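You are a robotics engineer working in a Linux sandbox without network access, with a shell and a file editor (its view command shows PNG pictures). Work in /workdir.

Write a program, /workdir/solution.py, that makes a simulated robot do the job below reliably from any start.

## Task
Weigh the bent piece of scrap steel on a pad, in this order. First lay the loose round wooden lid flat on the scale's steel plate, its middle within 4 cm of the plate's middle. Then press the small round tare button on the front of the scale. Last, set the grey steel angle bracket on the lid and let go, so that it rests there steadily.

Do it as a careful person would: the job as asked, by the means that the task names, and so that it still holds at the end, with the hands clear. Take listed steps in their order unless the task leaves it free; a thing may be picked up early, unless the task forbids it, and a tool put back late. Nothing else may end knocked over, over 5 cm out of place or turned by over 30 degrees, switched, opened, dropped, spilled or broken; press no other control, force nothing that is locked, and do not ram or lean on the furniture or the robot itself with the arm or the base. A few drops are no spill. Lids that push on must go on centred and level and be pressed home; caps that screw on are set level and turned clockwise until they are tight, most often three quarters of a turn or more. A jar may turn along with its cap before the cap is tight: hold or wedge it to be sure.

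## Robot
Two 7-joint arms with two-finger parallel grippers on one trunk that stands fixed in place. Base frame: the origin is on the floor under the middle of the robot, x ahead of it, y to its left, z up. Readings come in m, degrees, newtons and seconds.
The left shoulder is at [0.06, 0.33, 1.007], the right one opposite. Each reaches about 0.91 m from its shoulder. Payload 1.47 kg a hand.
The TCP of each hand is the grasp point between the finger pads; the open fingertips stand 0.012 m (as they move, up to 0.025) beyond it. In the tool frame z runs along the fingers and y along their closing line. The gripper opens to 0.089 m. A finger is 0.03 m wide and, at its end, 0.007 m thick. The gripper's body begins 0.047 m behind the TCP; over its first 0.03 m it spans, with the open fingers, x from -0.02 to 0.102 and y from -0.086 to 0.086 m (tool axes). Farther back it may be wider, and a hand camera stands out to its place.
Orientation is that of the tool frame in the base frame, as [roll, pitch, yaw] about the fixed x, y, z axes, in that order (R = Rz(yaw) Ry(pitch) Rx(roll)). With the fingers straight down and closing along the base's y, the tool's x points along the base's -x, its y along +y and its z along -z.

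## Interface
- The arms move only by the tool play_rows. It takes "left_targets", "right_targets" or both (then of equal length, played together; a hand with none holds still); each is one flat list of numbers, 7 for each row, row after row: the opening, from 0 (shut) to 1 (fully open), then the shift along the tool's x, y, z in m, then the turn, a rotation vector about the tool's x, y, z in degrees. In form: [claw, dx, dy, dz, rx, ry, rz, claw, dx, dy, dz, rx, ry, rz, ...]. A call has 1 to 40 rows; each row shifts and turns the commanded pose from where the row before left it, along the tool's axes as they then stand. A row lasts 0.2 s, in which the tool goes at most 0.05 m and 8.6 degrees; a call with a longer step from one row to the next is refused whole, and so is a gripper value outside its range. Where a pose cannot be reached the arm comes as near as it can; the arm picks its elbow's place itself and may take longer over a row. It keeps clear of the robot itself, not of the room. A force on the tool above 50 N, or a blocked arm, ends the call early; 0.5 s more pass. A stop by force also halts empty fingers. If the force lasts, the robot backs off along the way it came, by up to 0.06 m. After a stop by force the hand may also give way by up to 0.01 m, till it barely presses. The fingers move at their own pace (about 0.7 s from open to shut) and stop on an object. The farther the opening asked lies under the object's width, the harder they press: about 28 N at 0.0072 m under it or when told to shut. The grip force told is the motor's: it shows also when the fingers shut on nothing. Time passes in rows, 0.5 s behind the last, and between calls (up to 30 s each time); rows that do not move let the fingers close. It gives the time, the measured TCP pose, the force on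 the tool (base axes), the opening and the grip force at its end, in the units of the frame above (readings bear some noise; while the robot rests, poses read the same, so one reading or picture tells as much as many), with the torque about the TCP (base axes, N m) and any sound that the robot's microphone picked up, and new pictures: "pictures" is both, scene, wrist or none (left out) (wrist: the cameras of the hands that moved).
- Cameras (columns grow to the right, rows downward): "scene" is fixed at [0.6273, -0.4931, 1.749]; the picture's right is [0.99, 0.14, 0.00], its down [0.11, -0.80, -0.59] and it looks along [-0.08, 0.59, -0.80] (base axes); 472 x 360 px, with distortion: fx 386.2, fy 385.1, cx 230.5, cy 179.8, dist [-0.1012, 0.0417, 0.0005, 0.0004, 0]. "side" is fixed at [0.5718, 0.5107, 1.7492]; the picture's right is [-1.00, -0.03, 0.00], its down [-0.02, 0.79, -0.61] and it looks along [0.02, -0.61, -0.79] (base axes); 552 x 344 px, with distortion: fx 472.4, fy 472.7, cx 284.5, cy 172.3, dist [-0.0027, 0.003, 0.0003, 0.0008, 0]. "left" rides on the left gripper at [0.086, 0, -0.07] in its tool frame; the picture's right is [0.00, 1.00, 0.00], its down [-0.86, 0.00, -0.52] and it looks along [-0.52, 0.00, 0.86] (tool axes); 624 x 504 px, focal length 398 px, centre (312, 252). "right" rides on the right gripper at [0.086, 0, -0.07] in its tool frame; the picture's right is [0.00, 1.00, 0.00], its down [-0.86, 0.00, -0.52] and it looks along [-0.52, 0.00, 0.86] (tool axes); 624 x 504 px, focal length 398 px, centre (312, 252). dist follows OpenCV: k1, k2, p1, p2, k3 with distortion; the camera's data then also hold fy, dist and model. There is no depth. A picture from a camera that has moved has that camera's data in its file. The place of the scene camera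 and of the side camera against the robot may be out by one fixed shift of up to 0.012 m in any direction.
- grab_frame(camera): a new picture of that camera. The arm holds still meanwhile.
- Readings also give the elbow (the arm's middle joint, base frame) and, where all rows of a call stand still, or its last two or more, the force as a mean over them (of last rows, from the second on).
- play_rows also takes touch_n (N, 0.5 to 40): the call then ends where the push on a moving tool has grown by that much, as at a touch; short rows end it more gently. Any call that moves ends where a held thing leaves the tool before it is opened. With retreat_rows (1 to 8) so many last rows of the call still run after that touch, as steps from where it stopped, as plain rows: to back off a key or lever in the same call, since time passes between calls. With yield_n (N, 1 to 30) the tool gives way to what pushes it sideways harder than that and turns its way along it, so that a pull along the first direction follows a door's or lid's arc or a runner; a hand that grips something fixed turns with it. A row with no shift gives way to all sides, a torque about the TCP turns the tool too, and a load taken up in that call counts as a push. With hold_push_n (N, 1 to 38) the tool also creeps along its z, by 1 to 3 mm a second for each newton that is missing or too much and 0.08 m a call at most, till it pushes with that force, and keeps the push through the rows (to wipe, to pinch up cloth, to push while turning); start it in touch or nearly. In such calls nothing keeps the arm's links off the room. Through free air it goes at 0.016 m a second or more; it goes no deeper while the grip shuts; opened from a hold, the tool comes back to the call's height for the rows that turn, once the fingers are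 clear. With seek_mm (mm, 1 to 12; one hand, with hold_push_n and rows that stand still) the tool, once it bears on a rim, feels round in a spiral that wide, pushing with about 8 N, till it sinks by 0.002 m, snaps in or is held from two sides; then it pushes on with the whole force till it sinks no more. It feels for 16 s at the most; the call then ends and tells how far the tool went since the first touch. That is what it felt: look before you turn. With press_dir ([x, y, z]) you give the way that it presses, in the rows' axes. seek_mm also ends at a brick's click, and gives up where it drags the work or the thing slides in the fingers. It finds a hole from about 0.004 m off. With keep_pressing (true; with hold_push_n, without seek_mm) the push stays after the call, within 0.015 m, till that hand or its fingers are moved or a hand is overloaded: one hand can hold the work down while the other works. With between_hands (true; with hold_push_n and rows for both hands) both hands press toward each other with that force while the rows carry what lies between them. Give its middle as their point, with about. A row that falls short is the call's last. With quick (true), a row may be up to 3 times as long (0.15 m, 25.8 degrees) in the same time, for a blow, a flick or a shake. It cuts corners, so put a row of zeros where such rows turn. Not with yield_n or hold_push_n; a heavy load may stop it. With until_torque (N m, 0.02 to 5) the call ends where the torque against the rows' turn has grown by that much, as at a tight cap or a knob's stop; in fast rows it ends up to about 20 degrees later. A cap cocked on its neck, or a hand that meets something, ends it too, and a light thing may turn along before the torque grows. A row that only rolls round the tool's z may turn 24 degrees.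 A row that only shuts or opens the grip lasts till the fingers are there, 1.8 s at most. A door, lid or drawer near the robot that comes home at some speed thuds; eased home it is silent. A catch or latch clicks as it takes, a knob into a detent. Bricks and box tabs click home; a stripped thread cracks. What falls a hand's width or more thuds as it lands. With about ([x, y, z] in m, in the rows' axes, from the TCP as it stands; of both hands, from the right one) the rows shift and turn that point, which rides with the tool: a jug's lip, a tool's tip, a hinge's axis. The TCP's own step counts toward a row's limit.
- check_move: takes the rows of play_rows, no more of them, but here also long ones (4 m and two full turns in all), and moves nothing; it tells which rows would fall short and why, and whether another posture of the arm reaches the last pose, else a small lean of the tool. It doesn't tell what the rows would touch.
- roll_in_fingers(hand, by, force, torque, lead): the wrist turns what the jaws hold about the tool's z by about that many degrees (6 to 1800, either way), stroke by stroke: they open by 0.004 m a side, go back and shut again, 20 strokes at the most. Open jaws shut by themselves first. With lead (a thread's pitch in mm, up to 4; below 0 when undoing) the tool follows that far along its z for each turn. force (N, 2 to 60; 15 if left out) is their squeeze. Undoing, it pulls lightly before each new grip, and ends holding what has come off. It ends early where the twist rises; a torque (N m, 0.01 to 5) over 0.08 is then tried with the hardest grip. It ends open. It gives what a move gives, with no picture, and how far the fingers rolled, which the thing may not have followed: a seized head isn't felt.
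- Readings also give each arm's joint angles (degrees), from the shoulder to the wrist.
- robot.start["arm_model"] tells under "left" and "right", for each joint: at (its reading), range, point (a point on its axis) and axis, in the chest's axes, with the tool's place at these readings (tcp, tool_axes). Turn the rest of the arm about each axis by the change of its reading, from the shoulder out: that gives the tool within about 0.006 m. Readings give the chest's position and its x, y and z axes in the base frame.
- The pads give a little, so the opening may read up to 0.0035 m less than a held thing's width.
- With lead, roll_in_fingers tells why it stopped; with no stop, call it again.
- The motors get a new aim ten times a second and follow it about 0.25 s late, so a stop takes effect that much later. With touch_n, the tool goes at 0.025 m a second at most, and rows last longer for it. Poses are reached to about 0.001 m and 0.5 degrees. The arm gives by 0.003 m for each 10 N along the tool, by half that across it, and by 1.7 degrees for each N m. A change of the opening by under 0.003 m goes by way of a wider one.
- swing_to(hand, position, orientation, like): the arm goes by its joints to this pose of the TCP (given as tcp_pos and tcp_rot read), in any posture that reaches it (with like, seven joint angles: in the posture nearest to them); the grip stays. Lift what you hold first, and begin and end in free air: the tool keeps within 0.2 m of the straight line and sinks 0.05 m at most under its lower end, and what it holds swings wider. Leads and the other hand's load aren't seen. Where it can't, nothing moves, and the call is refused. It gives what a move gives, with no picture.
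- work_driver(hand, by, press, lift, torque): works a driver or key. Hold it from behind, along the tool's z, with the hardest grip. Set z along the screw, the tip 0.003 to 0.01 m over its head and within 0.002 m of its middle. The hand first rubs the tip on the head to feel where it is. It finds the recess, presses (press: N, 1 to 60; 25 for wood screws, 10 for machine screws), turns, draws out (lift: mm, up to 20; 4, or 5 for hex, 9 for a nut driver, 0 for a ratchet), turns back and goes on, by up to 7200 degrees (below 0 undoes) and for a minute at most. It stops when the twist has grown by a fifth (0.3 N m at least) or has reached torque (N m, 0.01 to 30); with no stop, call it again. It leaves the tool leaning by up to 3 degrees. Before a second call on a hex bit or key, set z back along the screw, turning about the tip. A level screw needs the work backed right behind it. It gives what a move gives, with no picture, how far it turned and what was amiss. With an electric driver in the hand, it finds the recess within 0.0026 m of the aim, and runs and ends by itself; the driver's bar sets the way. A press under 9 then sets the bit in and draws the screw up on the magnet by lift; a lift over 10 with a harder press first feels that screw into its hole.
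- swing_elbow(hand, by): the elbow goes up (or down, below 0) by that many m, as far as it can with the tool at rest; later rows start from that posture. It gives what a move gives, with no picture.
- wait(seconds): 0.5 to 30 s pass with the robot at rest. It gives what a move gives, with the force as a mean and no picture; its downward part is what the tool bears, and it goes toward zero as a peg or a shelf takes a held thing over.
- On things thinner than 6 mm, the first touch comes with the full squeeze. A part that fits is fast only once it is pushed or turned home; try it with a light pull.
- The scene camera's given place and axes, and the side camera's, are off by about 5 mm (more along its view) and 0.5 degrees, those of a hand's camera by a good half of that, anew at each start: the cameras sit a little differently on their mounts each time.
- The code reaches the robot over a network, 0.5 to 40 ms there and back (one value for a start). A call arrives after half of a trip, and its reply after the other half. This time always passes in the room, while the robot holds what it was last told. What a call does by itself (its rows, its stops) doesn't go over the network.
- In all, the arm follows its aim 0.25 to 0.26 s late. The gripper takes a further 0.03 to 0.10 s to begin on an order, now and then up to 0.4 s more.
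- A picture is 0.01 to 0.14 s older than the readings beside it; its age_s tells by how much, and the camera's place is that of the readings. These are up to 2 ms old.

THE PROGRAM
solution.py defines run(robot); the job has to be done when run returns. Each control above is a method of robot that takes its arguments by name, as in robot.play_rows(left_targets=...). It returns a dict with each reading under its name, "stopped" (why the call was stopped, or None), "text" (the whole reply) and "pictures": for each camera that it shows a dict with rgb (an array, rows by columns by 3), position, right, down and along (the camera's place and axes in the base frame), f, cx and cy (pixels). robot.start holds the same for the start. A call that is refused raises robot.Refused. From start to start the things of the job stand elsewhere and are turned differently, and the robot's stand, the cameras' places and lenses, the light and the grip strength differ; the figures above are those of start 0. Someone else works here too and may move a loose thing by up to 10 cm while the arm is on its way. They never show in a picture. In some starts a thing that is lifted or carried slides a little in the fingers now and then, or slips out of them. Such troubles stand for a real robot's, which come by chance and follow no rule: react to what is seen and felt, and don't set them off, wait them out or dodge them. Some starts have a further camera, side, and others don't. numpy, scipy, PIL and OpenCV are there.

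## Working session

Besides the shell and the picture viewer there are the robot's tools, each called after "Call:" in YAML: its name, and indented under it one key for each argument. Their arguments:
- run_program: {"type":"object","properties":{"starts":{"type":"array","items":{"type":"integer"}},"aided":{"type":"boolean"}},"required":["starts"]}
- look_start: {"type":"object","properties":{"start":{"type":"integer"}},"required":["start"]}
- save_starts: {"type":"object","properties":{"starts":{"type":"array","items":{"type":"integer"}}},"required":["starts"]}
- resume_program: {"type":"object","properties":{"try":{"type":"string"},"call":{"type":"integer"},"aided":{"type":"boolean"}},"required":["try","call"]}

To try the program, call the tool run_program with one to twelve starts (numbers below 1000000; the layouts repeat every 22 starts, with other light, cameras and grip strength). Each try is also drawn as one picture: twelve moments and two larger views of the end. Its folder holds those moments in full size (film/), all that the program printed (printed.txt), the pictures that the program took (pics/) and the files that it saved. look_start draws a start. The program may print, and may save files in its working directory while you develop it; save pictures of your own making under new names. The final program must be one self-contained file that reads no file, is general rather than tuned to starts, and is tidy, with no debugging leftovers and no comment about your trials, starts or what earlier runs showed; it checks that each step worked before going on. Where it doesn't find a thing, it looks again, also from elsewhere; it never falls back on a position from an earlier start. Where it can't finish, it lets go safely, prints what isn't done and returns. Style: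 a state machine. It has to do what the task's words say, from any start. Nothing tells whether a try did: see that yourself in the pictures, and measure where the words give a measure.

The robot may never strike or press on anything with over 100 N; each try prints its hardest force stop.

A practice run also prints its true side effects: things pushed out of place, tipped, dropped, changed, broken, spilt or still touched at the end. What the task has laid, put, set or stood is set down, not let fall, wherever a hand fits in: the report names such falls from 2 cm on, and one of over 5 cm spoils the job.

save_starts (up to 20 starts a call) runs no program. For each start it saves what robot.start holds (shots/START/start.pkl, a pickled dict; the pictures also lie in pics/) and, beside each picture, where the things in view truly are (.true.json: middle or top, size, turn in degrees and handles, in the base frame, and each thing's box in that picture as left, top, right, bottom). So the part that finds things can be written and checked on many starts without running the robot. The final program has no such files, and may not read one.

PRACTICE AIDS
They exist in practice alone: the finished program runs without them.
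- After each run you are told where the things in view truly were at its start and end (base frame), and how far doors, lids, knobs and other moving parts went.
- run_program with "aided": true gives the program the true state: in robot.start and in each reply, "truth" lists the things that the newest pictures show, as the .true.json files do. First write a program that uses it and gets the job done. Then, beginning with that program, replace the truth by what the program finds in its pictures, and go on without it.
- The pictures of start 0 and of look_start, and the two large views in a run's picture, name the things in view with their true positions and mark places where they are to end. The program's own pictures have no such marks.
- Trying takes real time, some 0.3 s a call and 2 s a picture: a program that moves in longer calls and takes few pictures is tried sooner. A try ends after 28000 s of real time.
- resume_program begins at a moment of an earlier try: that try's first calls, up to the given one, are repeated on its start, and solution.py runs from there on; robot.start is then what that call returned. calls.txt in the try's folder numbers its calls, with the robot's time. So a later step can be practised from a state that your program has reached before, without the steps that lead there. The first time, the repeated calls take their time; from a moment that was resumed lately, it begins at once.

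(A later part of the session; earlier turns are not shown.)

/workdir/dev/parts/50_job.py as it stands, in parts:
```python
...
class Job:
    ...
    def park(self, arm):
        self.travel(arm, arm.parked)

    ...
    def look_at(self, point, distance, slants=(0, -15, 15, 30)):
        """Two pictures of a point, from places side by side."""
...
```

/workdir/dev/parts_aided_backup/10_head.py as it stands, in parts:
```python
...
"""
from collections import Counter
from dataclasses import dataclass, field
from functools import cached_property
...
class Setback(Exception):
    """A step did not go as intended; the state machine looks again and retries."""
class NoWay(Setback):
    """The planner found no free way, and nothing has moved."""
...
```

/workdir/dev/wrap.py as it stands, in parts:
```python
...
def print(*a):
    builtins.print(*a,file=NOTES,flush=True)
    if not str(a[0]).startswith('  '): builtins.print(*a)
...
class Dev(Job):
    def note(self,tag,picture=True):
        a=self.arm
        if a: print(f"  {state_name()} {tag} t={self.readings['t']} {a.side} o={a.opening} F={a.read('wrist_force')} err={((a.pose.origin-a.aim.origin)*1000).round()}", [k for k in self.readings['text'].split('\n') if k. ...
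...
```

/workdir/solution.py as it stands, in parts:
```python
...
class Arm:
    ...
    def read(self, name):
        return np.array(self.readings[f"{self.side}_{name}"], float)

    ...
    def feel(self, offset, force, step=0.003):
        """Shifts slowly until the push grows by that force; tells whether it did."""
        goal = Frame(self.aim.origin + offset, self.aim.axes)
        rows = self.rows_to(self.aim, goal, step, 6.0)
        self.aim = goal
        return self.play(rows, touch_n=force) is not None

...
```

```bash
cd /workdir/dev; head -c 29000 parts/50_job.py
```

```text
# ------------------------------------------------------------------------------------- the job

class Job:
    """The state machine: each state is a method that returns the next state, the last one None."""

    MOST_VISITS = 16
    OVERHANG_AT, OVERHANG_LEEWAY = 0.023, 0.005   # the lid's middle, inside the bench's edge
    LAID_AT, LAID_TILT = 0.024, 10.0              # the lid's middle, inside the plate's edge
    PINCH_OPENING, SLIDE_OPENING = 0.05, 0.02
    CENTRED, NEAR_ENOUGH = 0.012, 0.03            # the lid's middle, from the plate's

    def __init__(self, robot):
        self.robot = robot
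        self.readings = dict(robot.start)
        self.arms = [Arm(robot, side, self.readings) for side in ("left", "right")]
        self.planner = Planner(self.arms)
        self.room = None
        self.arm = None        # the arm at work; the other one is parked
        self.route = None
        self.entry = None      # arm and posture in which the latest route was begun
        self.unlucky = []      # entries after which something went wrong
        self.put_back = None   # poses that take what the hand holds back to where it came from
        self.lid = None        # middle of the lid's underside
        self.bracket = None
        self.tared = False

    def run(self):
        state, visits = self.survey, Counter()
        while state:
            visits[state] += 1
            if visits[state] > self.MOST_VISITS:
                state = self.give_up
            try:
                state = state()
            except (Setback, self.robot.Refused) as trouble:
                print(f"{state.__name__}: {trouble}")
                self.unlucky.append(self.entry)
                state = self.recover

    # ---- states

    def survey(self):
        """Finds the lid, and from it the height of the bench and its edge."""
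        fixed = [name for name in ("scene", "side") if name in self.robot.start["pictures"]]
        views = [arm.picture() for arm in self.arms]
        views += [View(self.robot.grab_frame(camera=name)["pictures"][name]) for name in fixed]
        middle = np.mean([arm.shoulder for arm in self.arms], 0) + [0.5, 0, -0.1]
        levels = middle[2] + np.arange(-0.2, 0.201, 0.025)
        places = lid_candidates(views, middle, 0.55, levels, 0.006)[:1]
        for place in places + [middle + [0, side, 0] for side in (-0.2, 0.2)]:
            views = self.look_at(at_height(place, max(place[2], middle[2])), 0.46, (0, -15, -30))
            self.lid = see_lid(views, place, 0.3, levels)
            edge = None if self.lid is None else see_edge(views, self.lid)
            if edge:
                self.room = self.planner.room = Room(edge)
                self.first_views = views
                return self.find_scale
        raise Setback("the lid on the bench is not to be seen")

    def find_scale(self):
        """Finds the scale, then the things on the bench."""
        room = self.room
        middle = room.edge.to_base([0.28, 0, 0])
        rough = see_scale(self.first_views, middle, room.edge)
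        places = [rough.to_base([-0.2, 0, -0.05])] if rough else []
        for place in places + [room.edge.to_base([0.25, side, 0.055]) for side in (0.22, -0.22, 0)]:
            views = self.look_at(place, 0.42)
            room.scale = see_scale(views, place, room.edge)
            if room.scale:
                self.map_clutter(self.first_views + views)
                self.bracket = self.search(None, self.see_bracket)
                return self.find_lid
        raise Setback("the scale is not to be seen")

    def find_lid(self):
        """Looks where the lid is and chooses the step that it needs."""
        inward = 0 if self.lid_on_plate else max(0.1 - self.room.edge.to_local(self.lid)[0], 0)
        lid = self.search(self.lid + inward * self.room.edge.axes[:, 0], self.see_lid)
        if lid is None:
            raise Setback("the lid is not to be seen")
        if self.lid_on_plate:
            if self.lid_off_centre > (self.NEAR_ENOUGH if self.tared else self.CENTRED):
                return self.centre_lid
            return self.find_bracket if self.tared else self.tare
        self.tared = False
        if abs(self.room.edge.to_local(self.lid)[0] - self.OVERHANG_AT) < self.OVERHANG_LEEWAY:
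            return self.pinch_lid
        return self.slide_lid_to_edge

    def slide_lid_to_edge(self):
        """Slides the lid to a place at the bench's edge where a hand can pinch it."""
        self.mark_in_the_way(bracket=True)
        abreast = self.room.edge.to_local(self.lid)[1]
        best_cost, best_lane = np.inf, None
        for aside in (0.0, -0.04, 0.04, -0.08, 0.08, -0.13, 0.13, -0.19, 0.19):
            spot = self.room.edge.to_base([self.OVERHANG_AT, abreast + aside, 0])
            cost = 8 * abs(aside)
            lane = self.room.lane(self.lid, spot) if cost + 1 < best_cost else None
            ranked = self.planner.rank(self.lid_routes(spot)) if lane else []
            if ranked and cost + ranked[0][0] < best_cost:
                best_cost, best_lane = cost + ranked[0][0], lane
        if best_lane is None:
            raise Setback("there is no free way for the lid to the bench's edge")
        self.slide_lid(best_lane, -self.room.edge.axes[:, 0])
        return self.find_lid

    def pinch_lid(self):
        """Takes the overhanging part of the lid by its two faces and lifts it."""
        self.mark_in_the_way(bracket=True)
        ranked = self.planner.rank(self.lid_routes(self.lid))
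        if not ranked:
            return self.slide_lid_to_edge
        arm, (_, stand_off, pinch, *lift) = self.enter(ranked)
        inward = self.room.edge.axes[:, 0]
        arm.move(stand_off.shifted(0.08 * UP))
        self.check_lid()
        arm.move(stand_off)
        self.note("stand_off")
        arm.move(pinch.shifted(-0.012 * inward), step=0.01)
        if not arm.feel(0.026 * inward, 3):
            raise Setback("the bench's edge was not felt")
        self.note("felt edge")
        arm.shift(-0.003 * inward)
        arm.set_grip(0.0, 3)
        self.note("pinched")
        if not LID_HEIGHT - 0.006 < arm.opening < LID_HEIGHT + 0.005:
            raise Setback("the fingers did not get the lid")
        self.put_back = [pose.shifted(arm.aim.origin - pinch.origin) for pose in (*lift[2::-1], pinch)]
        arm.move(*self.put_back[2::-1], step=0.015)
        return self.lay_lid

    def lay_lid(self):
        """Lays the lid on the plate's front edge, far enough in to stay there."""
        arm, (*_, near, over, laid, out, away) = self.arm, self.route.poses
        self.note("lifted")
        arm.move(near, over)
        self.note("over")
        self.check_hold(LID_HEIGHT)
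        if not arm.feel(laid.origin - over.origin - 0.015 * UP, 2.5):
            raise Setback("the plate was not felt under the lid")
        self.note("laid")
        arm.grip = arm.opening
        arm.set_grip(0.06, 6)
        self.put_back = None
        self.lid = self.room.scale.to_base([self.LAID_AT - PLATE_DEPTH / 2, 0.03, 0])
        arm.move(out, step=0.01)
        arm.move(away)
        return self.find_lid

    def centre_lid(self):
        self.mark_in_the_way()
        self.slide_lid([self.lid, self.room.scale.origin], -self.room.scale.axes[:, 0])
        self.tared = False
        return self.find_lid

    def tare(self):
        """Presses the button with the shut fingertips until it clicks."""
        self.mark_in_the_way(bracket=True)
        scale = self.room.scale
        button, normal = scale.to_base(BUTTON), scale.axes @ PANEL_NORMAL
        arm, (_, near, press, away) = self.enter(self.planner.rank(self.tare_routes()))
        arm.move(near)
        seen = see_button(arm.picture(), scale)
        if seen is None:
            raise Setback("the tare button is not to be seen")
        arm.set_grip(0.0)
        arm.move(press.shifted(seen - button + 0.012 * normal), step=0.015)
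        for reach, force in ((0.024, 5), (0.004, 5)):
            arm.feel(-reach * normal, force)
            self.note("pressed", picture=False)
            self.tared = "click" in self.readings["text"]
            if self.tared:
                break
        arm.move(near, away, step=0.02)
        if not self.tared:
            raise Setback("the tare button did not click")
        return self.find_bracket

    def find_bracket(self):
        if self.search(self.bracket and self.bracket.frame.origin, self.see_bracket, (20, -20, 30, 0)) is None:
            raise Setback("the bracket is not to be seen")
        return self.check if self.bracket_on_lid else self.pick_bracket

    def pick_bracket(self):
        self.mark_in_the_way()
        arm, (_, above, grasp, lifted, *_) = self.enter(self.planner.rank(self.bracket_routes()))
        opening, width = self.route.opening, self.route.notes["width"]
        self.check_bracket()
        arm.move(above)
        self.check_bracket()
        arm.set_grip(opening)
        if arm.feel(grasp.origin - arm.aim.origin, 3):
            raise Setback("the fingers met something on their way down")
        arm.set_grip(0.0, 4)
        self.note("gripped")
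        self.check_hold(width)
        self.put_back = [lifted, grasp]
        arm.move(lifted, step=0.02)
        return self.set_bracket

    def set_bracket(self):
        arm, (*_, near, over, placed, out, away) = self.arm, self.route.poses
        width = self.route.notes["width"]
        self.note("lifted")
        arm.move(near)
        self.check_hold(width)
        self.check_lid(0.4)
        arm.move(over)
        self.check_hold(width)
        if not arm.feel(placed.origin - over.origin - 0.015 * UP, 2.5):
            raise Setback("the lid was not felt under the bracket")
        self.note("placed")
        arm.grip = arm.opening
        arm.set_grip(width + 0.03, 4)
        self.put_back = None
        self.bracket.frame.origin = self.lid + LID_HEIGHT * UP
        arm.move(out, step=0.015)
        arm.move(away)
        return self.find_bracket

    def check(self):
        """Makes sure that the bracket stays on the lid, and the lid in the plate's middle."""
        self.robot.wait(seconds=2)
        self.check_bracket()
        self.check_lid(0.5)
        return self.finish

    def finish(self):
        self.park(self.arm)
        print("Done: the lid is on the plate, the scale is tared and the bracket rests on the lid.")

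    def recover(self):
        """Puts back what the hand holds, draws the hand out and looks afresh."""
        self.note("trouble")
        self.let_go()
        if self.room is None:
            return self.survey
        return self.find_lid if self.room.scale else self.find_scale

    def give_up(self):
        try:
            self.let_go()
        except (Setback, self.robot.Refused) as trouble:
            print(f"give_up: {trouble}")
        steps = ("laying the lid in the plate's middle", "pressing tare", "setting the bracket on the lid")
        done = 2 if self.tared else int(self.lid_on_plate and self.lid_off_centre < 0.04)
        print("Not done: " + "; ".join(steps[done:]) + ".")

    # ---- what is known

    @property
    def lid_on_plate(self):
        return bool(self.room and self.room.scale) and self.lid[2] > self.room.top + PLATE_HEIGHT / 2

    @property
    def lid_off_centre(self):
        return float(np.linalg.norm(flat(self.lid - self.room.scale.origin)))

    @property
    def bracket_on_lid(self):
        offset = self.bracket.frame.origin - self.lid
        return offset[2] > LID_HEIGHT / 2 and np.linalg.norm(flat(offset)) < 0.03

    def mark_in_the_way(self, bracket=False):
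        self.room.posts = [(self.bracket.frame.origin, 0.038, LONG_LEG)] if bracket and self.bracket else []

    def check_hold(self, width):
        if not 0.4 * width < self.arm.opening < width + 0.006:
            raise Setback("the fingers do not hold it")

    def check_lid(self, least_support=0.7):
        """Makes sure that the lid is where it was, as far as the hand's camera shows it from here."""
        fit = fit_lid([self.arm.picture()], self.lid)
        self.note(f"lid check {fit.seen} {fit.support:.2f} {((fit.values - self.lid) * 1000).round()}", False)
        if fit.seen >= 12 and (fit.support < least_support or np.linalg.norm(fit.values - self.lid) > 0.015):
            raise Setback("the lid is no longer where it was")

    def check_bracket(self):
        fit, seen = fit_bracket([self.arm.picture()], self.bracket)
        self.note(f"bracket check {fit.seen} {fit.support:.2f} {((seen.frame.origin - self.bracket.frame.origin) * 1000).round()} {seen.frame.heading - self.bracket.frame.heading:.1f}", False)
        if fit.seen >= 25 and (fit.support < 0.6 or np.linalg.norm(seen.frame.origin - self.bracket.frame.origin) > 0.007
                               or abs(wrap(seen.frame.heading - self.bracket.frame.heading)) > 8):
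            raise Setback("the bracket is no longer where it was")

    # ---- routes

    def look_routes(self, point, distance, slants):
        routes = []
        for arm, swerve, slant in product(self.arms, (-40, 0, 40), slants):
            heading = heading_of(point - arm.shoulder) + swerve
            axes = tool_axes(heading, CAMERA_TILT + slant)
            camera = point - distance * tool_axes(heading, slant)[:, 2]
            middle = Frame(camera - axes @ CAMERA_PLACE, axes)
            routes.append(Route(arm, [middle.shifted(side * distance * axes[:, 1]) for side in (-0.22, 0.22)],
                                FULL_OPENING, abs(slant) / 60))
        return routes

    def slide_routes(self, lane, brink):
        routes = []
        for arm, swerve, tilt in product(self.arms, (-50, 0, 50), (0, 25, 45, 60)):
            axes = tool_axes(heading_of(lane[0] - arm.shoulder) + swerve, tilt)
            tips = np.array([-FINGER_WIDTH / 2 if tilt else 0, 0, tip_reach(self.SLIDE_OPENING)])
            on_lid = [Frame(point + LID_HEIGHT * UP - 0.008 * brink - axes @ tips, axes) for point in lane]
            routes.append(Route(arm, [on_lid[0].withdrawn(0.16), on_lid[0].shifted(0.04 * UP), *on_lid,
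                                      on_lid[-1].withdrawn(0.14)], self.SLIDE_OPENING, tilt / 150))
        return routes

    def tare_routes(self):
        scale = self.room.scale
        button, normal = scale.to_base(BUTTON), scale.axes @ PANEL_NORMAL
        routes = []
        for arm, lean, roll in product(self.arms, (0, -10, 10), (0, -45, 45)):
            axes = tool_axes(scale.heading, PANEL_SLOPE + lean, roll)
            press = Frame(button - tip_reach(0) * axes[:, 2], axes)
            routes.append(Route(arm, [press.shifted(gap * normal) for gap in (0.2, 0.07, 0.0, 0.2)], 0.0,
                                abs(lean) / 20 + abs(roll) / 90))
        return routes

    def lid_routes(self, spot):
        """From the pinch of a lid at this spot of the bench's edge to its release on the plate."""
        lid = level_frame(spot, self.room.edge.heading)
        inward = lid.axes[:, 0]
        out = self.room.edge.to_local(spot)[0] + 0.003
        laid = self.room.scale.compose(Frame(np.array([self.LAID_AT - PLATE_DEPTH / 2, 0.03,
                                                       LID_RADIUS * np.sin(np.radians(self.LAID_TILT))]),
                                             turn([0, 1, 0], self.LAID_TILT)))
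        front = -self.room.scale.axes[:, 0]
        routes = []
        for arm, slant, roll in product(self.arms, (-50, -35, -20, -10, 0, 10, 20, 35, 50), (-90, 90)):
            axes, across = tool_axes(slant, 90, roll), np.sin(np.radians(slant))
            tips = np.array([-out - FINGER_WIDTH / 2 * abs(across), 0.012 * across, LID_HEIGHT / 2 + 0.001])
            grasp = Frame(tips - tip_reach(LID_HEIGHT) * axes[:, 2], axes)
            pinch, lay = lid.compose(grasp), laid.compose(grasp)
            poses = [pinch.shifted(along * inward + up * UP) for along, up in
                     ((-0.04, 0.2), (-0.04, 0), (0, 0), (0, 0.016), (0.03, 0.045), (0.05, 0.13))]
            poses += [lay.shifted(back * front + up * UP) for back, up in
                      ((0.06, 0.04), (0, 0.018), (0, 0), (0.05, 0.01), (0.08, 0.16))]
            routes.append(Route(arm, poses, self.PINCH_OPENING, (slant / 45) ** 2))
        return routes

    def bracket_routes(self):
        """From a grasp of the bracket to its release on the lid."""
        bracket, seat = self.bracket, self.lid + LID_HEIGHT * UP
        clear = max(seat[2] - bracket.frame.origin[2], 0) + 0.025
        routes = []
        for (point, closing, width), side, tilt in product(bracket.rest.grasps, (-90, 90), (15, 30, 45, 55)):
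            axes = tool_axes(closing + side, tilt)
            grasp = Frame(point + tip_drop(axes, 0) * UP - 0.012 * flat(axes[:, 2]), axes)
            pick = bracket.frame.compose(grasp)
            for arm, swerve in product(self.arms, (-25, 0, 25)):
                heading = heading_of(seat - arm.shoulder) + swerve - closing - side
                place = level_frame(seat, heading).compose(grasp)
                back = -unit(flat(seat - bracket.frame.origin) + 1e-6)
                poses = [pick.shifted(up * UP) for up in (0.2, 0.065, 0, clear)]
                poses += [place.shifted(0.03 * back + 0.025 * UP), place.shifted(0.02 * UP), place,
                          place.withdrawn(0.06), place.withdrawn(0.15)]
                routes.append(Route(arm, poses, width + 0.028, 1.0 * (width > SHEET), dict(grasp=grasp, width=width)))
        return routes

    # ---- moves

    def park(self, arm):
        self.travel(arm, arm.parked)

    def travel(self, arm, posture, goal=None):
        if goal is None and np.abs(arm.posture - posture).max() < 0.15:
            return
        path = self.planner.swing_path(arm, posture)
        if path is None:
            raise NoWay(f"there is no free way for the {arm.side} arm")
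        for stop in path[:-1]:
            arm.swing(stop)
        arm.swing(posture, goal)

    def enter(self, ranked):
        """Brings a hand, open, to the first pose of the best route that works; gives the arm and the poses."""
        def price(candidate):
            cost, route, posture = candidate
            return cost + 2 * sum(arm is route.arm and np.abs(posture - tried).max() < 0.3
                                  for arm, tried in filter(None, self.unlucky))
        ranked = list(ranked)
        for _ in range(min(len(ranked), 8)):
            _, route, posture = ranked.pop(np.argmin([price(candidate) for candidate in ranked]))
            self.entry = route.arm, posture
            try:
                for other in self.arms:
                    if other is not route.arm:
                        self.park(other)
                self.arm = route.arm
                self.travel(route.arm, posture, route.poses[0])
                if route.arm.can_follow(route.poses[1:]):
                    self.route = route
                    route.arm.grip = max(route.opening, 0.05)
                    return route.arm, route.poses
                self.note("cannot follow", False)
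            except (NoWay, self.robot.Refused) as trouble:
                self.note(f"enter {trouble}", False)
            self.unlucky.append(self.entry)
        raise Setback("no hand can get there")

    def slide_lid(self, lane, brink):
        """Presses on the lid with the fingertips and takes it along a lane; keeps back from the brink."""
        arm, (_, above, *on_lid, away) = self.enter(self.planner.rank(self.slide_routes(lane, brink)))
        self.check_lid()
        arm.move(above)
        self.check_lid()
        arm.set_grip(self.SLIDE_OPENING)
        arm.move(on_lid[0].shifted(0.018 * UP), step=0.01)
        if not arm.feel(-0.036 * UP, 2):
            raise Setback("the lid was not felt")
        self.note("on lid", picture=False)
        arm.drag([pose.origin for pose in on_lid[1:]])
        self.note("slid", picture=False)
        self.lid = lane[-1]
        arm.move(away)

    def let_go(self):
        """Sets down what the hand holds where it came from, and draws the hand back and up."""
        arm = self.arm
        if arm is None:
            return
        put_back, self.put_back = self.put_back, None
        if put_back and arm.opening > 0.001:
            *way, down = put_back
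            arm.move(arm.aim.shifted(0.02 * UP), *way, down.shifted(0.015 * UP), step=0.02)
            arm.feel(-0.025 * UP, 2.5)
        arm.grip = arm.opening
        if arm.read("grasp_force") > 3:
            arm.set_grip(arm.opening + 0.028, 4)
        rise = self.room.top + 0.25 - arm.aim.origin[2] if self.room else 0
        if rise > 0:
            back = arm.aim.shifted(-0.04 * arm.aim.axes[:, 2])
            arm.move(back, back.shifted(rise * UP), step=0.02)

    # ---- looks

    def look_at(self, point, distance, slants=(0, -15, 15, 30)):
        """Two pictures of a point, from places side by side."""
        arm, (_, second) = self.enter(self.planner.rank(self.look_routes(point, distance, slants)))
        if arm.opening < FULL_OPENING - 0.005:
            arm.set_grip(FULL_OPENING)
        views = [arm.picture()]
        arm.move(second)
        return views + [arm.picture()]

    def search(self, last_seen, see, slants=(0, -15, 15, 30)):
        """Looks for a thing where it was last, then all over the bench and the scale."""
        looks = [] if last_seen is None else [(last_seen, 0.32)]
        looks += [(self.room.scale.to_base(point), 0.42) for point in
                  ([-0.32, 0.03, -PLATE_HEIGHT], [-0.3, -0.25, -PLATE_HEIGHT], [-0.08, 0, 0])]
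        for place, distance in looks:
            found = see(self.look_at(place, distance, slants), place, 0.6 * distance)
            if found is not None:
                return found
        return None

    def see_lid(self, views, middle, reach):
        room = self.room
        levels = (room.top, room.scale.origin[2])
        lid = see_lid(views, middle, reach, levels)
        if lid is not None:
            self.lid = at_height(lid, min(levels, key=lambda level: abs(level - lid[2])))
            if not self.lid_on_plate:
                abreast = room.edge.to_base([0, room.edge.to_local(lid)[1], 0])
                room.edge = fit_edge(views, Frame(abreast, room.edge.axes)) or room.edge
                self.map_clutter(views)
        return lid

    def see_bracket(self, views, middle, reach):
        bracket = see_bracket(views, middle, reach, self.room, self.lid)
        if bracket:
            self.bracket = bracket
            if bracket.frame.origin[2] < self.room.top + PLATE_HEIGHT / 2:
                self.map_clutter(views)
        return bracket

    def map_clutter(self, views):
        bodies = [np.vstack([self.lid + LID_RADIUS * AROUND + z * UP for z in (0, LID_HEIGHT)])]
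        if self.bracket:
            bodies.append(self.bracket.frame.to_base(self.bracket.rest.corners))
        self.room.map_clutter(views, bodies)
```

```bash
cd /workdir/dev; cat parts/40_view.py parts/42_lid.py parts/44_bench.py parts/46_steel.py
```

```text
# ------------------------------------------------------------------------------------ pictures

BRIGHT, YELLOW, RED = range(3)


class View:
    """A picture as brightness, yellowness and redness; NaN where something hides the room."""

    CONTRAST = np.array([1.0, 2.0, 3.0], np.float32)

    def __init__(self, picture):
        self.position = np.array(picture["position"])
        self.axes = np.array([picture[name] for name in ("right", "down", "along")]).T
        self.focal, self.centre = picture["f"], np.array([picture["cx"], picture["cy"]]) - 0.5
        self.bulge = picture.get("dist", (0.0, 0.0))[:2]
        rgb = np.asarray(picture["rgb"], np.float32)
        self.burnt = rgb.max(2) > 248
        red, green, blue = np.moveaxis(np.log(cv2.GaussianBlur(rgb, (0, 0), 1.0) + 8), 2, 0)
        self.colour = np.dstack([green, (red + green) / 2 - blue, red - green])

    def project(self, points):
        local = (points - self.position) @ self.axes
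        ray = local[..., :2] / np.maximum(local[..., 2:], 1e-3)
        if any(self.bulge):
            square = np.minimum(np.sum(ray ** 2, -1, keepdims=True), 1)
            ray = ray * (1 + self.bulge[0] * square + self.bulge[1] * square ** 2)
        return self.focal * ray + self.centre

    def cover(self, points, margin):
        """Mask of the pixels that the convex body round these points covers, with a margin (px)."""
        hull = cv2.convexHull(self.project(points).clip(-4000, 4000).astype(np.int32))
        mask = cv2.fillConvexPoly(np.zeros(self.colour.shape[:2], np.uint8), hull, 1)
        return cv2.polylines(mask, [hull], True, 1, 2 * margin + 1) > 0

    def at_pixels(self, pixels, image=None):
        image = self.colour if image is None else image
        sheet = np.fmin(pixels.reshape(-1, pixels.shape[-2], 2), 4000).clip(-100).astype(np.float32)
        values = cv2.remap(image, sheet, None, cv2.INTER_LINEAR, borderValue=(np.nan,) * 4)
        return values.reshape(pixels.shape[:-1] + image.shape[2:])

    def at(self, points, image=None):
        return self.at_pixels(self.project(points), image)

    def across(self, points, tangents):
        """Pixels of points on a line, and the picture's directions to the right of that line."""
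        pixels = self.project(points)
        along = self.project(points + 1e-4 * tangents) - pixels
        along /= np.linalg.norm(along, axis=-1, keepdims=True) + 1e-12
        return pixels, np.stack([-along[..., 1], along[..., 0]], -1)

    def unlike(self, samples, left_out=False):
        """How unlike each pixel is to the wood that most of these points show: under 1 for that wood.

        Burnt-out pixels show no colour and count as doubtful. Pixels left out are NaN.
        """
        colours = self.at(samples[None], np.where((self.burnt | left_out)[..., None], np.nan, self.colour))[0]
        colours = colours[~np.isnan(colours[:, 0])]
        offset = self.colour - (np.median(colours, 0) if len(colours) > 30 else np.nan)
        unlike = np.sum((offset / np.where(offset > 0, [2.0, 0.24, 0.12], [1.3, 0.14, 0.09])) ** 2, 2)
        return np.where(left_out, np.nan, np.where(self.burnt, 0.6, unlike)).astype(np.float32)

    @cached_property
    def grain(self):
        """Near each pixel, the direction across the edges as cosine and sine of twice its angle; 0 if plain."""
        down, right = (np.nan_to_num(slope) * self.CONTRAST for slope in np.gradient(self.colour, axis=(0, 1)))
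        tensor = np.dstack([np.sum(part, 2) for part in (right ** 2 - down ** 2, 2 * right * down, right ** 2 + down ** 2)])
        tensor = cv2.GaussianBlur(tensor, (0, 0), 2.5)
        return tensor[..., :2] / (tensor[..., 2:] + 0.02 ** 2)

    def edges(self, pixels, normals, reach, falling):
        """Offset (px) and strength of the best edge along each normal; NaN where it is hidden.

        With falling, only a fall of that channel counts as an edge, else any change of colour.
        """
        offsets = np.arange(-np.ceil(reach) - 1.5, np.ceil(reach) + 1.6, 0.5)
        sideways = normals[:, ::-1] * [1, -1]
        profile = np.mean([self.at_pixels((pixels + step * sideways)[:, None] + offsets[:, None] * normals[:, None])
                           for step in (-1.5, 0, 1.5)], 0)
        change = (profile[:, 6:] - profile[:, :-6]) * self.CONTRAST
        strength = np.linalg.norm(change, axis=2) if falling is None else -change[..., falling]
        offsets = offsets[3:-3]
        best = np.nan_to_num(strength * np.exp(-0.5 * (offsets / reach) ** 2), nan=-1).argmax(1)
        hidden = np.isnan(strength).any(1)
        return np.where(hidden, np.nan, offsets[best]), strength[np.arange(len(best)), best]


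@dataclass
class Fit:
    """An outline's parameters, how many of its points were in view, and the share of those on an edge."""
    values: np.ndarray
    seen: int
    support: float


def fit_outline(views, outline, values, reaches, falling=None, faintest=0.1):
    """Moves outline(values, camera) -> (points, tangents) onto the pictures' edges, within reaches (m)."""
    values = np.array(values, float)
    for reach in reaches:
        misses, slopes, strengths = [], [], []
        for view in views:
            points, tangents = outline(values, view.position)
            pixels, normals = view.across(points, tangents)
            per_metre = view.focal / np.linalg.norm(np.nanmean(points, 0) - view.position)
            offsets, strength = view.edges(pixels, normals, max(reach * per_metre, 2.5), falling)
            moved = [view.project(outline(values + step, view.position)[0]) for step in 1e-5 * np.eye(len(values))]
            slope = np.sum((np.array(moved) - pixels) * normals, 2).T / 1e-5
            seen = ~np.isnan(offsets + slope.sum(1))
            misses.append(offsets[seen] / per_metre)
            slopes.append(slope[seen] / per_metre)
            strengths.append(strength[seen])
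        miss, slope, strength = map(np.concatenate, (misses, slopes, strengths))
        if len(miss) < 8:
            return Fit(values, len(miss), 0.0)
        step = np.zeros(len(values))
        for _ in range(6):
            weight = np.clip(strength / faintest - 0.5, 0, 1) / (1 + ((miss - slope @ step) / (reach / 3)) ** 2)
            normal = (slope.T * weight) @ slope
            step = np.linalg.solve(normal + 0.01 * np.diag((slope ** 2).sum(0) + 1e-9), (slope.T * weight) @ miss)
        values += step
    on_edge = (strength > faintest) & (np.abs(miss - slope @ step) < 0.6 * reach)
    return Fit(values, len(miss), float(on_edge.mean()))


def along_lines(lines, spacing):
    """Points along straight lines, each given by its two ends, and their directions."""
    points, tangents = [], []
    for start, end in np.asarray(lines, float):
        count = max(int(round(np.linalg.norm(end - start) / spacing)), 1)
        points.append(start + np.outer((np.arange(count) + 0.5) / count, end - start))
        tangents.append(np.tile(unit(end - start), (count, 1)))
    return np.concatenate(points), np.concatenate(tangents)


def level_grid(middle, reach, cell):
    steps = cell * np.arange(-round(reach / cell), round(reach / cell) + 1)
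    return middle + np.stack(np.meshgrid(steps, steps, [0.0], indexing="ij"), -1)[:, :, 0]


def ring_steps(maps, inner, outer, count=24):
    """For each cell of the maps and each direction: the value at the inner radius less that at the outer."""
    pad = int(outer) + 1
    padded = np.pad(maps, [(0, 0), (pad, pad), (pad, pad)], constant_values=np.nan)
    rows, columns = maps.shape[1:]

    def ring(radius, heading):
        row, column = pad + np.round(radius * direction(heading)[:2]).astype(int)
        return padded[:, row:row + rows, column:column + columns]
    return np.concatenate([ring(inner, heading) - ring(outer, heading) for heading in np.arange(count) * 360 / count])


def mean_seen(values, least, axis=0):
    """Mean of the values that are not NaN, diluted where there are fewer than the least number."""
    return np.nansum(values, axis) / np.maximum((~np.isnan(values)).sum(axis), least)


def peaks(score, count, apart):
    """Indices of the highest local maxima."""
    places = np.argwhere((score == ndimage.maximum_filter(score, apart)) & (score > 0))
    return [tuple(place) for place in places[np.argsort(-score[tuple(places.T)])[:count]]]


class HandCamera:
    """A hand's camera. How it really sits on its mount shows in where it sees the open fingers."""

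    def __init__(self):
        self.mount = Fit(np.zeros(3), 0, 0.7)

    def view(self, picture, hand, opening):
        view = View(picture)
        half, tip, side = opening / 2 + 0.0006, tip_reach(opening), FINGER_WIDTH / 2
        if opening > FULL_OPENING - 0.002:
            lines = np.array([[(-side, half, -0.022), (-side, half, 0.007)], [(-0.011, half, tip), (0.011, half, tip)],
                              [(side, half + 0.003, tip), (side, half + 0.006, tip)],
                              [(side, half + FINGER_END, 0.01), (side, half + FINGER_END, -0.003)]])
            points, tangents = along_lines(np.concatenate([lines, lines[:, ::-1] * [1, -1, 1]]), 0.001)
            fit = fit_outline([view], lambda offset, _: (hand.to_base(points - offset), tangents @ hand.axes.T),
                              self.mount.values, (0.008, 0.005, 0.003, 0.0015, 0.001), BRIGHT, 0.3)
            self.mount = max(self.mount, fit, key=lambda each: each.support)
        view.position += hand.axes @ self.mount.values
        finger = [(0, tip), (FINGER_END, tip), (0.018, tip - 0.03), (0.04, -0.04), (0, tip - 0.05)]
        for sign in (-1, 1):
            corners = [(x, sign * (half + out), z) for x in (-side, side) for out, z in finger]
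            view.colour[view.cover(hand.to_base(corners), 6 if self.mount.seen else 25)] = np.nan
        return view


# ------------------------------------------------------------------------------- seeing the lid

AROUND = np.array([direction(heading) for heading in range(0, 360, 5)])


def lid_outline(middle, camera):
    """The lid's silhouette: the rim's lower edge on the camera's side, its rounded upper edge elsewhere."""
    points = middle + LID_RADIUS * AROUND
    near = np.sum((camera - points) * AROUND, 1) > 0
    return points + np.outer(LID_HEIGHT - np.where(near, LID_RIM, 0.002), UP), np.cross(UP, AROUND)


def lid_candidates(views, middle, reach, levels, cell=0.005):
    """Places where a disc of the lid's size is yellower than all that surrounds it, best first."""
    found = []
    for level in levels:
        grid = level_grid(at_height(middle, level), reach, cell)
        maps = np.array([view.at(grid + (LID_HEIGHT - LID_RIM / 2) * UP)[..., YELLOW] for view in views])
        steps = ring_steps(maps, (LID_RADIUS - 0.011) / cell, (LID_RADIUS + 0.013) / cell)
        score = mean_seen(np.clip(steps / 0.1 - 0.6, -1, 1), 0.5 * len(steps))
        found += [(score[peak], grid[peak]) for peak in peaks(score, 2, 9)]
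    return [place for _, place in sorted(found, key=lambda entry: -entry[0])[:4]]


def fit_lid(views, place):
    return fit_outline(views, lid_outline, place, (0.012, 0.008, 0.005, 0.003), YELLOW, 0.12)


def see_lid(views, middle, reach, levels):
    """Searches these levels round the middle; gives the middle of the lid's underside, or None."""
    for place in lid_candidates(views, middle, reach, levels):
        fit = fit_lid(views, place)
        if fit.support > 0.8 and fit.seen > 60 and np.linalg.norm(fit.values - place) < 0.03:
            return fit.values
    return None


# --------------------------------------------------------------- seeing the bench and the scale

def fit_edge(views, edge):
    """Refines the bench's edge in those views that see it from above the bench; None if they do not."""
    along = np.outer(np.arange(-0.25, 0.251, 0.005), [0, 1, 0])

    def placed(values):
        return edge.compose(level_frame([values[0], 0, 0], values[1]))

    def outline(values, _):
        line = placed(values)
        return line.to_base(along), np.tile(-line.axes[:, 1], (len(along), 1))
    views = [view for view in views if edge.to_local(view.position)[0] > 0.015]
    if not views:
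        return None
    fit = fit_outline(views, outline, [0, 0], (0.012, 0.006, 0.003), BRIGHT, 0.2)
    return placed(fit.values) if fit.support > 0.5 and fit.seen > 30 else None


def see_edge(views, lid):
    """The bench's edge toward the robot: the longest straight line at which the wood round the lid ends."""
    headings, depths = np.arange(-70, 71, 2), np.arange(-0.34, 0.04, 0.004)
    local = np.stack(np.meshgrid(depths, np.arange(-0.25, 0.251, 0.01), [0.0], indexing="ij"), -1)[:, :, 0]
    frames = [level_frame(lid, heading) for heading in headings]
    points = np.array([frame.to_base(local) for frame in frames])
    round_lid = lid + np.concatenate([radius * AROUND for radius in (0.07, 0.09, 0.11)])
    score = 0
    for view in views:
        wood, bright = view.at(points, view.unlike(round_lid)) < 1, view.at(points)[..., BRIGHT]
        ends = wood[:, 4:] * (1 - 0.6 * wood[:, :-4]) * np.clip((bright[:, 4:] - bright[:, :-4]) / 0.3, 0, 1)
        inside = np.array([[frame.to_local(view.position)[0]] for frame in frames]) > depths[2:-2] + 0.015
        score = score + np.nansum(ends, 2) * inside
    best, depth = np.unravel_index(ndimage.uniform_filter1d(score, 3).argmax(), score.shape)
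    edge = frames[best].compose(level_frame([depths[depth + 2], 0, 0], 0))
    return fit_edge(views, edge) if score[best, depth] > 12 and edge.to_local(np.zeros(3))[0] < -0.1 else None


def on_panel(x, y):
    return x, y, BUTTON[2] - 0.008 + (x - BUTTON[0]) * np.tan(np.radians(PANEL_SLOPE))


def button_outline(middle, scale):
    around = AROUND[::3] @ (scale.axes @ turn([0, 1, 0], -PANEL_SLOPE)).T
    normal = scale.axes @ PANEL_NORMAL
    return middle - 0.002 * normal + BUTTON_RADIUS * around, np.cross(around, normal)


def scale_outline(scale):
    """The plate's rounded edges, the sides and the front of the sloping panel, and the button."""
    x, y, side = PLATE_DEPTH / 2 - 0.005, PLATE_WIDTH / 2 - 0.001, PANEL_WIDTH / 2
    plate = [(0.002 - x, -y, -0.005), (x, -y, -0.005), (x, y, -0.005), (0.002 - x, y, -0.005)]
    panel = [on_panel(-0.13, side), on_panel(PANEL_FRONT, side), on_panel(PANEL_FRONT, -side), on_panel(-0.13, -side)]
    points, tangents = along_lines([*zip(plate, np.roll(plate, 1, 0)), *zip(panel, panel[1:])], 0.008)
    button, round_it = button_outline(scale.to_base(BUTTON), scale)
    return np.vstack([scale.to_base(points), button]), np.vstack([tangents @ scale.axes.T, round_it])


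def see_scale(views, middle, edge):
    """Tries each small dark spot at the button's height as the button; gives the scale's frame, or None."""
    cell = 0.0015
    grid = level_grid(at_height(middle, edge.origin[2] + PLATE_HEIGHT + BUTTON[2]), 0.33, cell)
    maps = np.array([view.at(grid)[..., BRIGHT] for view in views])
    steps = ring_steps(maps, 0.0055 / cell, 0.012 / cell, 12)
    score = mean_seen(np.clip(-steps / 0.3 - 0.5, -1, 1), 0.7 * len(steps))
    tries = []
    for peak, swerve in product(peaks(score, 6, 15), range(-30, 31, 3)):
        axes = turn(UP, edge.heading + swerve)
        scale = Frame(grid[peak] - axes @ BUTTON, axes)
        strengths = [view.edges(*view.across(*scale_outline(scale)), 4, None)[1] for view in views]
        tries.append((mean_seen(np.minimum(np.concatenate(strengths), 0.4), 150), scale))
    for _, scale in sorted(tries, key=lambda entry: -entry[0])[:3]:
        def placed(values):
            return level_frame(at_height(values, scale.origin[2]), values[2])
        fit = fit_outline(views, lambda values, _: scale_outline(placed(values)),
                          [*scale.origin[:2], scale.heading], (0.01, 0.006, 0.004))
        if fit.support > 0.75 and fit.seen > 100:
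            return placed(fit.values)
    return None


def see_button(view, scale):
    """Where the button is, as one close look shows it; None if it is not near its place."""
    def outline(values, _):
        return button_outline(scale.to_base(BUTTON) + flat(values), scale)
    fit = fit_outline([view], outline, [0, 0], (0.006, 0.004, 0.002), BRIGHT, 0.15)
    return scale.to_base(BUTTON) + flat(fit.values) if fit.support > 0.5 else None


# --------------------------------------------------------------------------- seeing the bracket

HOLES = np.array([(0.75, 0.275), (0.75, 0.725)])
SURE = 0.97


def steel_map(view, room):
    """For each pixel how well it may be grey steel: 1 if so, 0 for the bench's wood, -1 for a strong colour."""
    _, yellow, red = np.moveaxis(view.colour, 2, 0)
    coloured = (red < -0.15) | (yellow > 0.85) | (yellow < -0.3)
    steel = np.where(coloured, -1, np.nan_to_num(np.minimum(room.unlike_bench(view) / 0.5, 1), nan=1))
    return np.where(np.isnan(red), np.nan, steel).astype(np.float32)


def match_bracket(view, steel, rest, points):
    """For each set of corners and face points: how well edges run along the outline, with steel within."""
    pixels = view.project(points).astype(np.float32)
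    starts, ends = pixels[:, rest.EDGES[:, 0]], pixels[:, rest.EDGES[:, 1]]
    grain = sum(np.nan_to_num(view.at_pixels(starts + share * (ends - starts), view.grain))
                for share in (0.125, 0.375, 0.625, 0.875)) / 4
    right, down = np.moveaxis(ends - starts, 2, 0)
    length = np.hypot(right, down) + 1e-6
    along = (grain[..., 0] * (down ** 2 - right ** 2) - grain[..., 1] * 2 * right * down) / length ** 2
    within = mean_seen(view.at_pixels(pixels[:, 6:], steel), 6, 1)
    return np.sum(length * (along + 0.5 * within[:, None] - 0.6), 1)


def bracket_candidates(views, steel, places):
    """For each way of lying, the few places and headings that match best."""
    headings = np.arange(0, 360, 10)
    for rest in RESTS:
        turned = [np.vstack([rest.corners, rest.faces]) @ turn(UP, heading).T for heading in headings]
        score = np.array([sum(match_bracket(view, colour, rest, places[:, None] + points)
                              for view, colour in zip(views, steel)) for points in turned])
        for _ in range(10):
            heading, place = np.unravel_index(score.argmax(), score.shape)
            yield Bracket(level_frame(places[place], headings[heading]), rest)
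            score[np.ix_(abs(wrap(headings - headings[heading])) < 25,
                         np.linalg.norm(places - places[place], axis=1) < 0.025)] = -np.inf


def fit_bracket(views, guess):
    def placed(values):
        return Bracket(level_frame(at_height(values, guess.frame.origin[2]), values[2]), guess.rest)

    def outline(values, camera):
        bracket, (points, tangents) = placed(values), guess.rest.outline
        return bracket.shown(points, camera), tangents @ bracket.frame.axes.T
    fit = fit_outline(views, outline, [*guess.frame.origin[:2], guess.frame.heading], (0.007, 0.004, 0.003, 0.002))
    return fit, placed(fit.values)


def hole_darkness(view, bracket):
    """How much darker the holes in the long leg are than the steel round them; NaN where they do not show."""
    rest = bracket.rest
    length, width = rest.corners[[rest.LONG, 4]] - rest.corners[1]
    facing = abs(unit(np.cross(length, width)) @ unit(bracket.frame.to_local(view.position)))
    ring = AROUND[::9, :2] / [LONG_LEG, BRACKET_WIDTH]
    inner, outer = (view.at(bracket.shown(rest.on_leg(rest.LONG, (HOLES[:, None] + radius * ring).reshape(-1, 2)),
                                          view.position).reshape(2, -1, 3))[..., BRIGHT] for radius in (0.001, 0.007))
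    return np.median(outer, 1) - inner.mean(1) if facing > 0.6 else np.full(2, np.nan)


def likeness(views, steel, fit, bracket):
    """How surely a fit is the bracket, by its edges, its colour and its holes: about 1 or more if it is."""
    faces = [view.at(bracket.shown(bracket.rest.faces, view.position)[None], colour) for view, colour in zip(views, steel)]
    holes = np.ravel([hole_darkness(view, bracket) for view in views])
    return (fit.support * min(0.5 + fit.seen / 240, 1) + 0.2 * mean_seen(np.ravel(faces), 4)
            + 0.1 * mean_seen(np.clip(holes / 0.15 - 1, -1, 1), 1))


def see_bracket(views, middle, reach, room, lid):
    """Searches the lid, the bench and the plate round the middle; gives the bracket, or None."""
    steel = [steel_map(view, room) for view in views]
    grid = level_grid(at_height(middle, room.top), reach, 0.005)
    x, y, _ = np.moveaxis(room.scale.to_local(grid), -1, 0)
    maps = np.array([view.at(grid, colour) for view, colour in zip(views, steel)])
    grey = ndimage.uniform_filter(np.nan_to_num(maps), (1, 9, 9)).max(0) > 0.25
    amid_wood = ndimage.uniform_filter((abs(maps) < 0.7).any(0) * 1.0, 21) > 0.3
    on_lid = np.linalg.norm(grid[..., :2] - lid[:2], axis=-1) < LID_RADIUS - 0.01
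    on_bench = grey & amid_wood & (room.edge.to_local(grid)[..., 0] > 0) & (room.scale_gap(grid) > 0.01) & (x < 0)
    on_plate = (abs(x) < PLATE_DEPTH / 2 - 0.015) & (abs(y) < PLATE_WIDTH / 2 - 0.015)
    for region, level in ((on_lid, lid[2] + LID_HEIGHT), (on_bench, room.top), (on_plate, room.scale.origin[2])):
        if region.any():
            fits = [fit_bracket(views, guess)
                    for guess in bracket_candidates(views, steel, grid[region] + (level - room.top) * UP)]
            scores = [likeness(views, steel, *entry) for entry in fits]
            if max(scores) > SURE:
                return fits[np.argmax(scores)][1]
    return None
```

```bash
cd /workdir/dev; cat wrap.py off.py sheet.py; ls /workdir/runs | tail -20; ls /workdir
```

```text
import pickle, time, builtins, traceback
np.set_printoptions(precision=4, suppress=True, linewidth=160)
NOTES=open('notes.txt','w')
def print(*a):
    builtins.print(*a,file=NOTES,flush=True)
    if not str(a[0]).startswith('  '): builtins.print(*a)
def tr(truth,name):
    for t in truth or []:
        if t['name']==name and t.get('size',[0.1])[0]>0.055: return t
def state_name():
    return '/'.join(f.name for f in traceback.extract_stack() if hasattr(Job,f.name) and f.name not in('run','picture','note'))
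LOG=[]; TR={}
class Dev(Job):
    def note(self,tag,picture=True):
        a=self.arm
        if a: print(f"  {state_name()} {tag} t={self.readings['t']} {a.side} o={a.opening} F={a.read('wrist_force')} err={((a.pose.origin-a.aim.origin)*1000).round()}", [k for k in self.readings['text'].split('\n') if k.startswith('heard')] or '')
    def see_lid(self,*a):
        r=Job.see_lid(self,*a); t=TR.get('lid')
        self.note(f"LID {r} true {t and t['centre']} tilt {t and t['tilt']} edge {r is not None and self.room.edge.to_local(r)[0].round(4)}"); return r
    def see_bracket(self,*a):
        r=Job.see_bracket(self,*a); t=TR.get('steel angle bracket')
        self.note(f"BRK {r and (r.frame.origin,round(r.frame.heading),RESTS.index(r.rest))} true {t and (t['centre'],t['yaw'],t['tilt'])}"); return r
    def enter(self,ranked):
        r=Job.enter(self,ranked); ax=r[1][0].axes
        self.note(f"n={len(ranked)} best={ranked[0][0]:.1f} tilt={np.degrees(np.arccos(-ax[2,2])):.0f} w={self.route.notes.get('width')}"); return r
class Spy:
    def __init__(s,r): s.r=r; s.start=r.start; s.Refused=r.Refused; s.f=open('spy.txt','w')
    def __getattr__(s,n):
        def f(**k):
            a={x:(np.round(y,3).tolist() if not x.endswith('targets') else len(y)//7) if isinstance(y,list) else y for x,y in k.items()}
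            h=k.get('hand') or ('left' if 'left_targets' in k else 'right')
            try: o=getattr(s.r,n)(**k)
            except s.Refused as e: builtins.print(n,a,'REFUSED',e,file=s.f,flush=True); raise
            builtins.print(n,a,'->',o.get('t'),o.get(h+'_tcp_pos'),o.get(h+'_opening'),o.get(h+'_joint angles'),[l for l in o['text'].split('\n') if not l.startswith(('left_','right_','chest','t:','left j','right j'))],file=s.f,flush=True)
            if n=='grab_frame' and k['camera'] in('left','right'):
                arm=s.job.arms[k['camera']=='right']; pic=dict(o['pictures'][arm.side]); rgb=pic.pop('rgb')
                LOG.append(dict(tag='',state=state_name(),t=s.job.readings['t'],side=arm.side,pic=pic,png=cv2.imencode('.png',rgb[...,::-1])[1],truth=o.get('truth'),opening=arm.opening,pose=(arm.pose.origin,arm.pose.axes)))
                for nm in('lid','steel angle bracket'):
                    if tr(o.get('truth'),nm): TR[nm]=tr(o.get('truth'),nm)
            return o
        return f
def run(robot):
    spy=Spy(robot); job=spy.job=Dev(spy); t0=time.process_time()
    try: job.run()
    finally:
        pickle.dump(LOG,open('log.pkl','wb')); print('cpu',round(time.process_time()-t0),'mount',[round(a.camera.mount.support,2) for a in job.arms])
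from util import *
import time,glob as _g
for f in sorted(_g.glob('/workdir/dev/parts/*.py')): exec(open(f).read())
class FR:
    class Refused(Exception): pass
class Sponge:
    def __init__(s,c): s.c=np.array(c)
    def sample(s,p): return np.linalg.norm(p[...,:2]-s.c[:2],axis=-1)-0.045
def setup(i):
    s=start(i); th=truth(i); r=FR(); r.start=s; job=Job(r)
    hd=th['sample scale pan']['yaw']+90; scale=level_frame(th['sample scale pan']['top'],hd)
    job.room.edge=level_frame(scale.to_base([-0.45,-0.22,-0.105]),hd); job.room.scale=scale
    job.room.clutter=Sponge(th['sponge']['centre'])
    job.lid=at_height(th['lid']['centre'],0.9); b=th['steel angle bracket']
    job.bracket=Bracket(level_frame(at_height(b['centre'],0.9),b['yaw']),RESTS[0])
    for a in job.arms: job.readings[a.side+'_joint angles']=np.degrees(a.parked)
    return job
def logs(name):
    L=pickle.load(open(name,'rb'))
    for e in L: e['pic']['rgb']=cv2.imdecode(e['png'],1)[...,::-1].copy()
    return L
def logs(name):
    L=pickle.load(open(name,'rb')); cams={'left':HandCamera(),'right':HandCamera()}
    for e in L:
        e['pic']['rgb']=cv2.imdecode(e['png'],1)[...,::-1].copy(); e['cam']=cams[e['side']]
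    for side in cams:
        for e in [e for e in L if e['side']==side and e['opening']>0.086][:4]: V(e)
    return L
def V(e): return e['cam'].view(e['pic'],Frame(*e['pose']),e['opening'])
def tr(truth,name):
    for t in truth or []:
        if t['name']==name and t.get('size',[0.1])[0]>0.055: return t
def start_views(i):
    s=start(i); r=FR(); r.start=s; arms={k:Arm(r,k,dict(s)) for k in('left','right')}
    return [HandCamera().view(p,arms[k].pose,arms[k].opening) if k in arms else View(p) for k,p in s['pictures'].items()]
def batches(L):
    """group log entries: looks come in pairs"""
    out=[];k=0
    while k<len(L):
        e=L[k]
        if 'look_at' in e['state']: out.append((k,L[k:k+2])); k+=2
        else: out.append((k,[e])); k+=1
    return out
FILES=sorted(_g.glob('/workdir/dev/data/*.pkl'))
def true_scale(L):
    p=next(tr(e['truth'],'sample scale pan') for e in L if tr(e['truth'],'sample scale pan')); return level_frame(p['top'],p['yaw']+90)
def draw(im,v,pts,S=1,col=(255,0,0),off=(0,0)):
    for u in (v.project(pts)+0.5-off)*S:
        if np.isfinite(u).all() and abs(u).max()<1e4: cv2.circle(im,(int(u[0]),int(u[1])),1,col,-1)
from off import *
import sys
L=logs(sys.argv[1]); W=int(sys.argv[2]); cols=int(sys.argv[3]); pick=[int(k) for k in sys.argv[4:]] or range(len(L)); ims=[]
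for k in pick:
    e=L[k]; im=cv2.resize(e['pic']['rgb'],(W,W*504//624),interpolation=cv2.INTER_AREA); cv2.putText(im,f"{k} {e['state'].split('/')[0]} {e['tag']} {e['side'][0]}",(2,14),0,0.5,(255,0,0),2); ims.append(im)
while len(ims)%cols: ims.append(ims[0]*0)
save('m.png',np.vstack([np.hstack(ims[k:k+cols]) for k in range(0,len(ims),cols)]))
012_start118
012_start119
012_start120
013_start114
014_start114
015_start114
016_start121
016_start122
016_start123
016_start124
016_start125
016_start126
016_start127
016_start128
016_start129
016_start130
016_start131
016_start141
017_start0
017_start3
dev
pics
runs
shots
solution.py
start0
```

```bash
cd /workdir/dev; cp -r parts parts_b1; python3 - <<'E'
import re
p='parts/50_job.py'; s=open(p).read()
def rep(a,b,n=1):
    global s
    assert s.count(a)>=1,a
    s=s.replace(a,b) if n==0 else s.replace(a,b,n)
rep('''    MOST_VISITS = 16
''','''    MOST_STEPS, MOST_SETBACKS = 80, 14
''')
rep('''        self.room = None
        self.arm = None ''','''        self.room = None
        self.first_views = []  # the pictures in which the lid and the bench's edge were found
        self.arm = None ''')
rep('''        state, visits = self.survey, Counter()
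        while state:
            visits[state] += 1
            if visits[state] > self.MOST_VISITS:
                state = self.give_up
            try:
                state = state()
            except (Setback, self.robot.Refused) as trouble:
                print(f"{state.__name__}: {trouble}")
                self.unlucky.append(self.entry)
                state = self.recover
''','''        state, steps, setbacks = self.survey, 0, 0
        while state:
            if steps >= self.MOST_STEPS or setbacks >= self.MOST_SETBACKS:
                state = self.give_up
            steps += 1
            try:
                state = state()
            except (Setback, self.robot.Refused) as trouble:
                print(f"{state.__name__}: {trouble}")
                setbacks += 1
                self.unlucky.append(self.entry)
                state = self.recover
''')
rep('''        for reach, force in ((0.024, 5), (0.004, 5)):
            arm.feel(-reach * normal, force)
            self.note("pressed", picture=False)
            self.tared = "click" in self.readings["text"]
            if self.tared:
                break
''','''        for reach, force in ((0.024, 5), (0.004, 6)):
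            arm.feel(-reach * normal, force)
            self.note("pressed", picture=False)
            self.tared |= "click" in self.readings["text"]
''')
rep('''        self.park(self.arm)
        print("Done''','''        with suppress(Setback, self.robot.Refused):
            self.park(self.arm)
        print("Done''')
rep('''        raise Setback("no hand can get there")''','''        raise NoWay("no hand can get there")''')
rep('''            found = see(self.look_at(place, distance, slants), place, 0.6 * distance)
            if found is not None:
                return found
''','''            with suppress(NoWay):
                found = see(self.look_at(place, distance, slants), place, 0.6 * distance)
                if found is not None:
                    return found
''')
open(p,'w').write(s)
p='parts/10_head.py'; s=open(p).read()
rep("from collections import Counter\n","from contextlib import suppress\n")
open(p,'w').write(s)
E
cat parts/*.py wrap.py > ../solution.py; python3 -c "import ast;ast.parse(open('/workdir/solution.py').read())"
```

```text
(no output)
```

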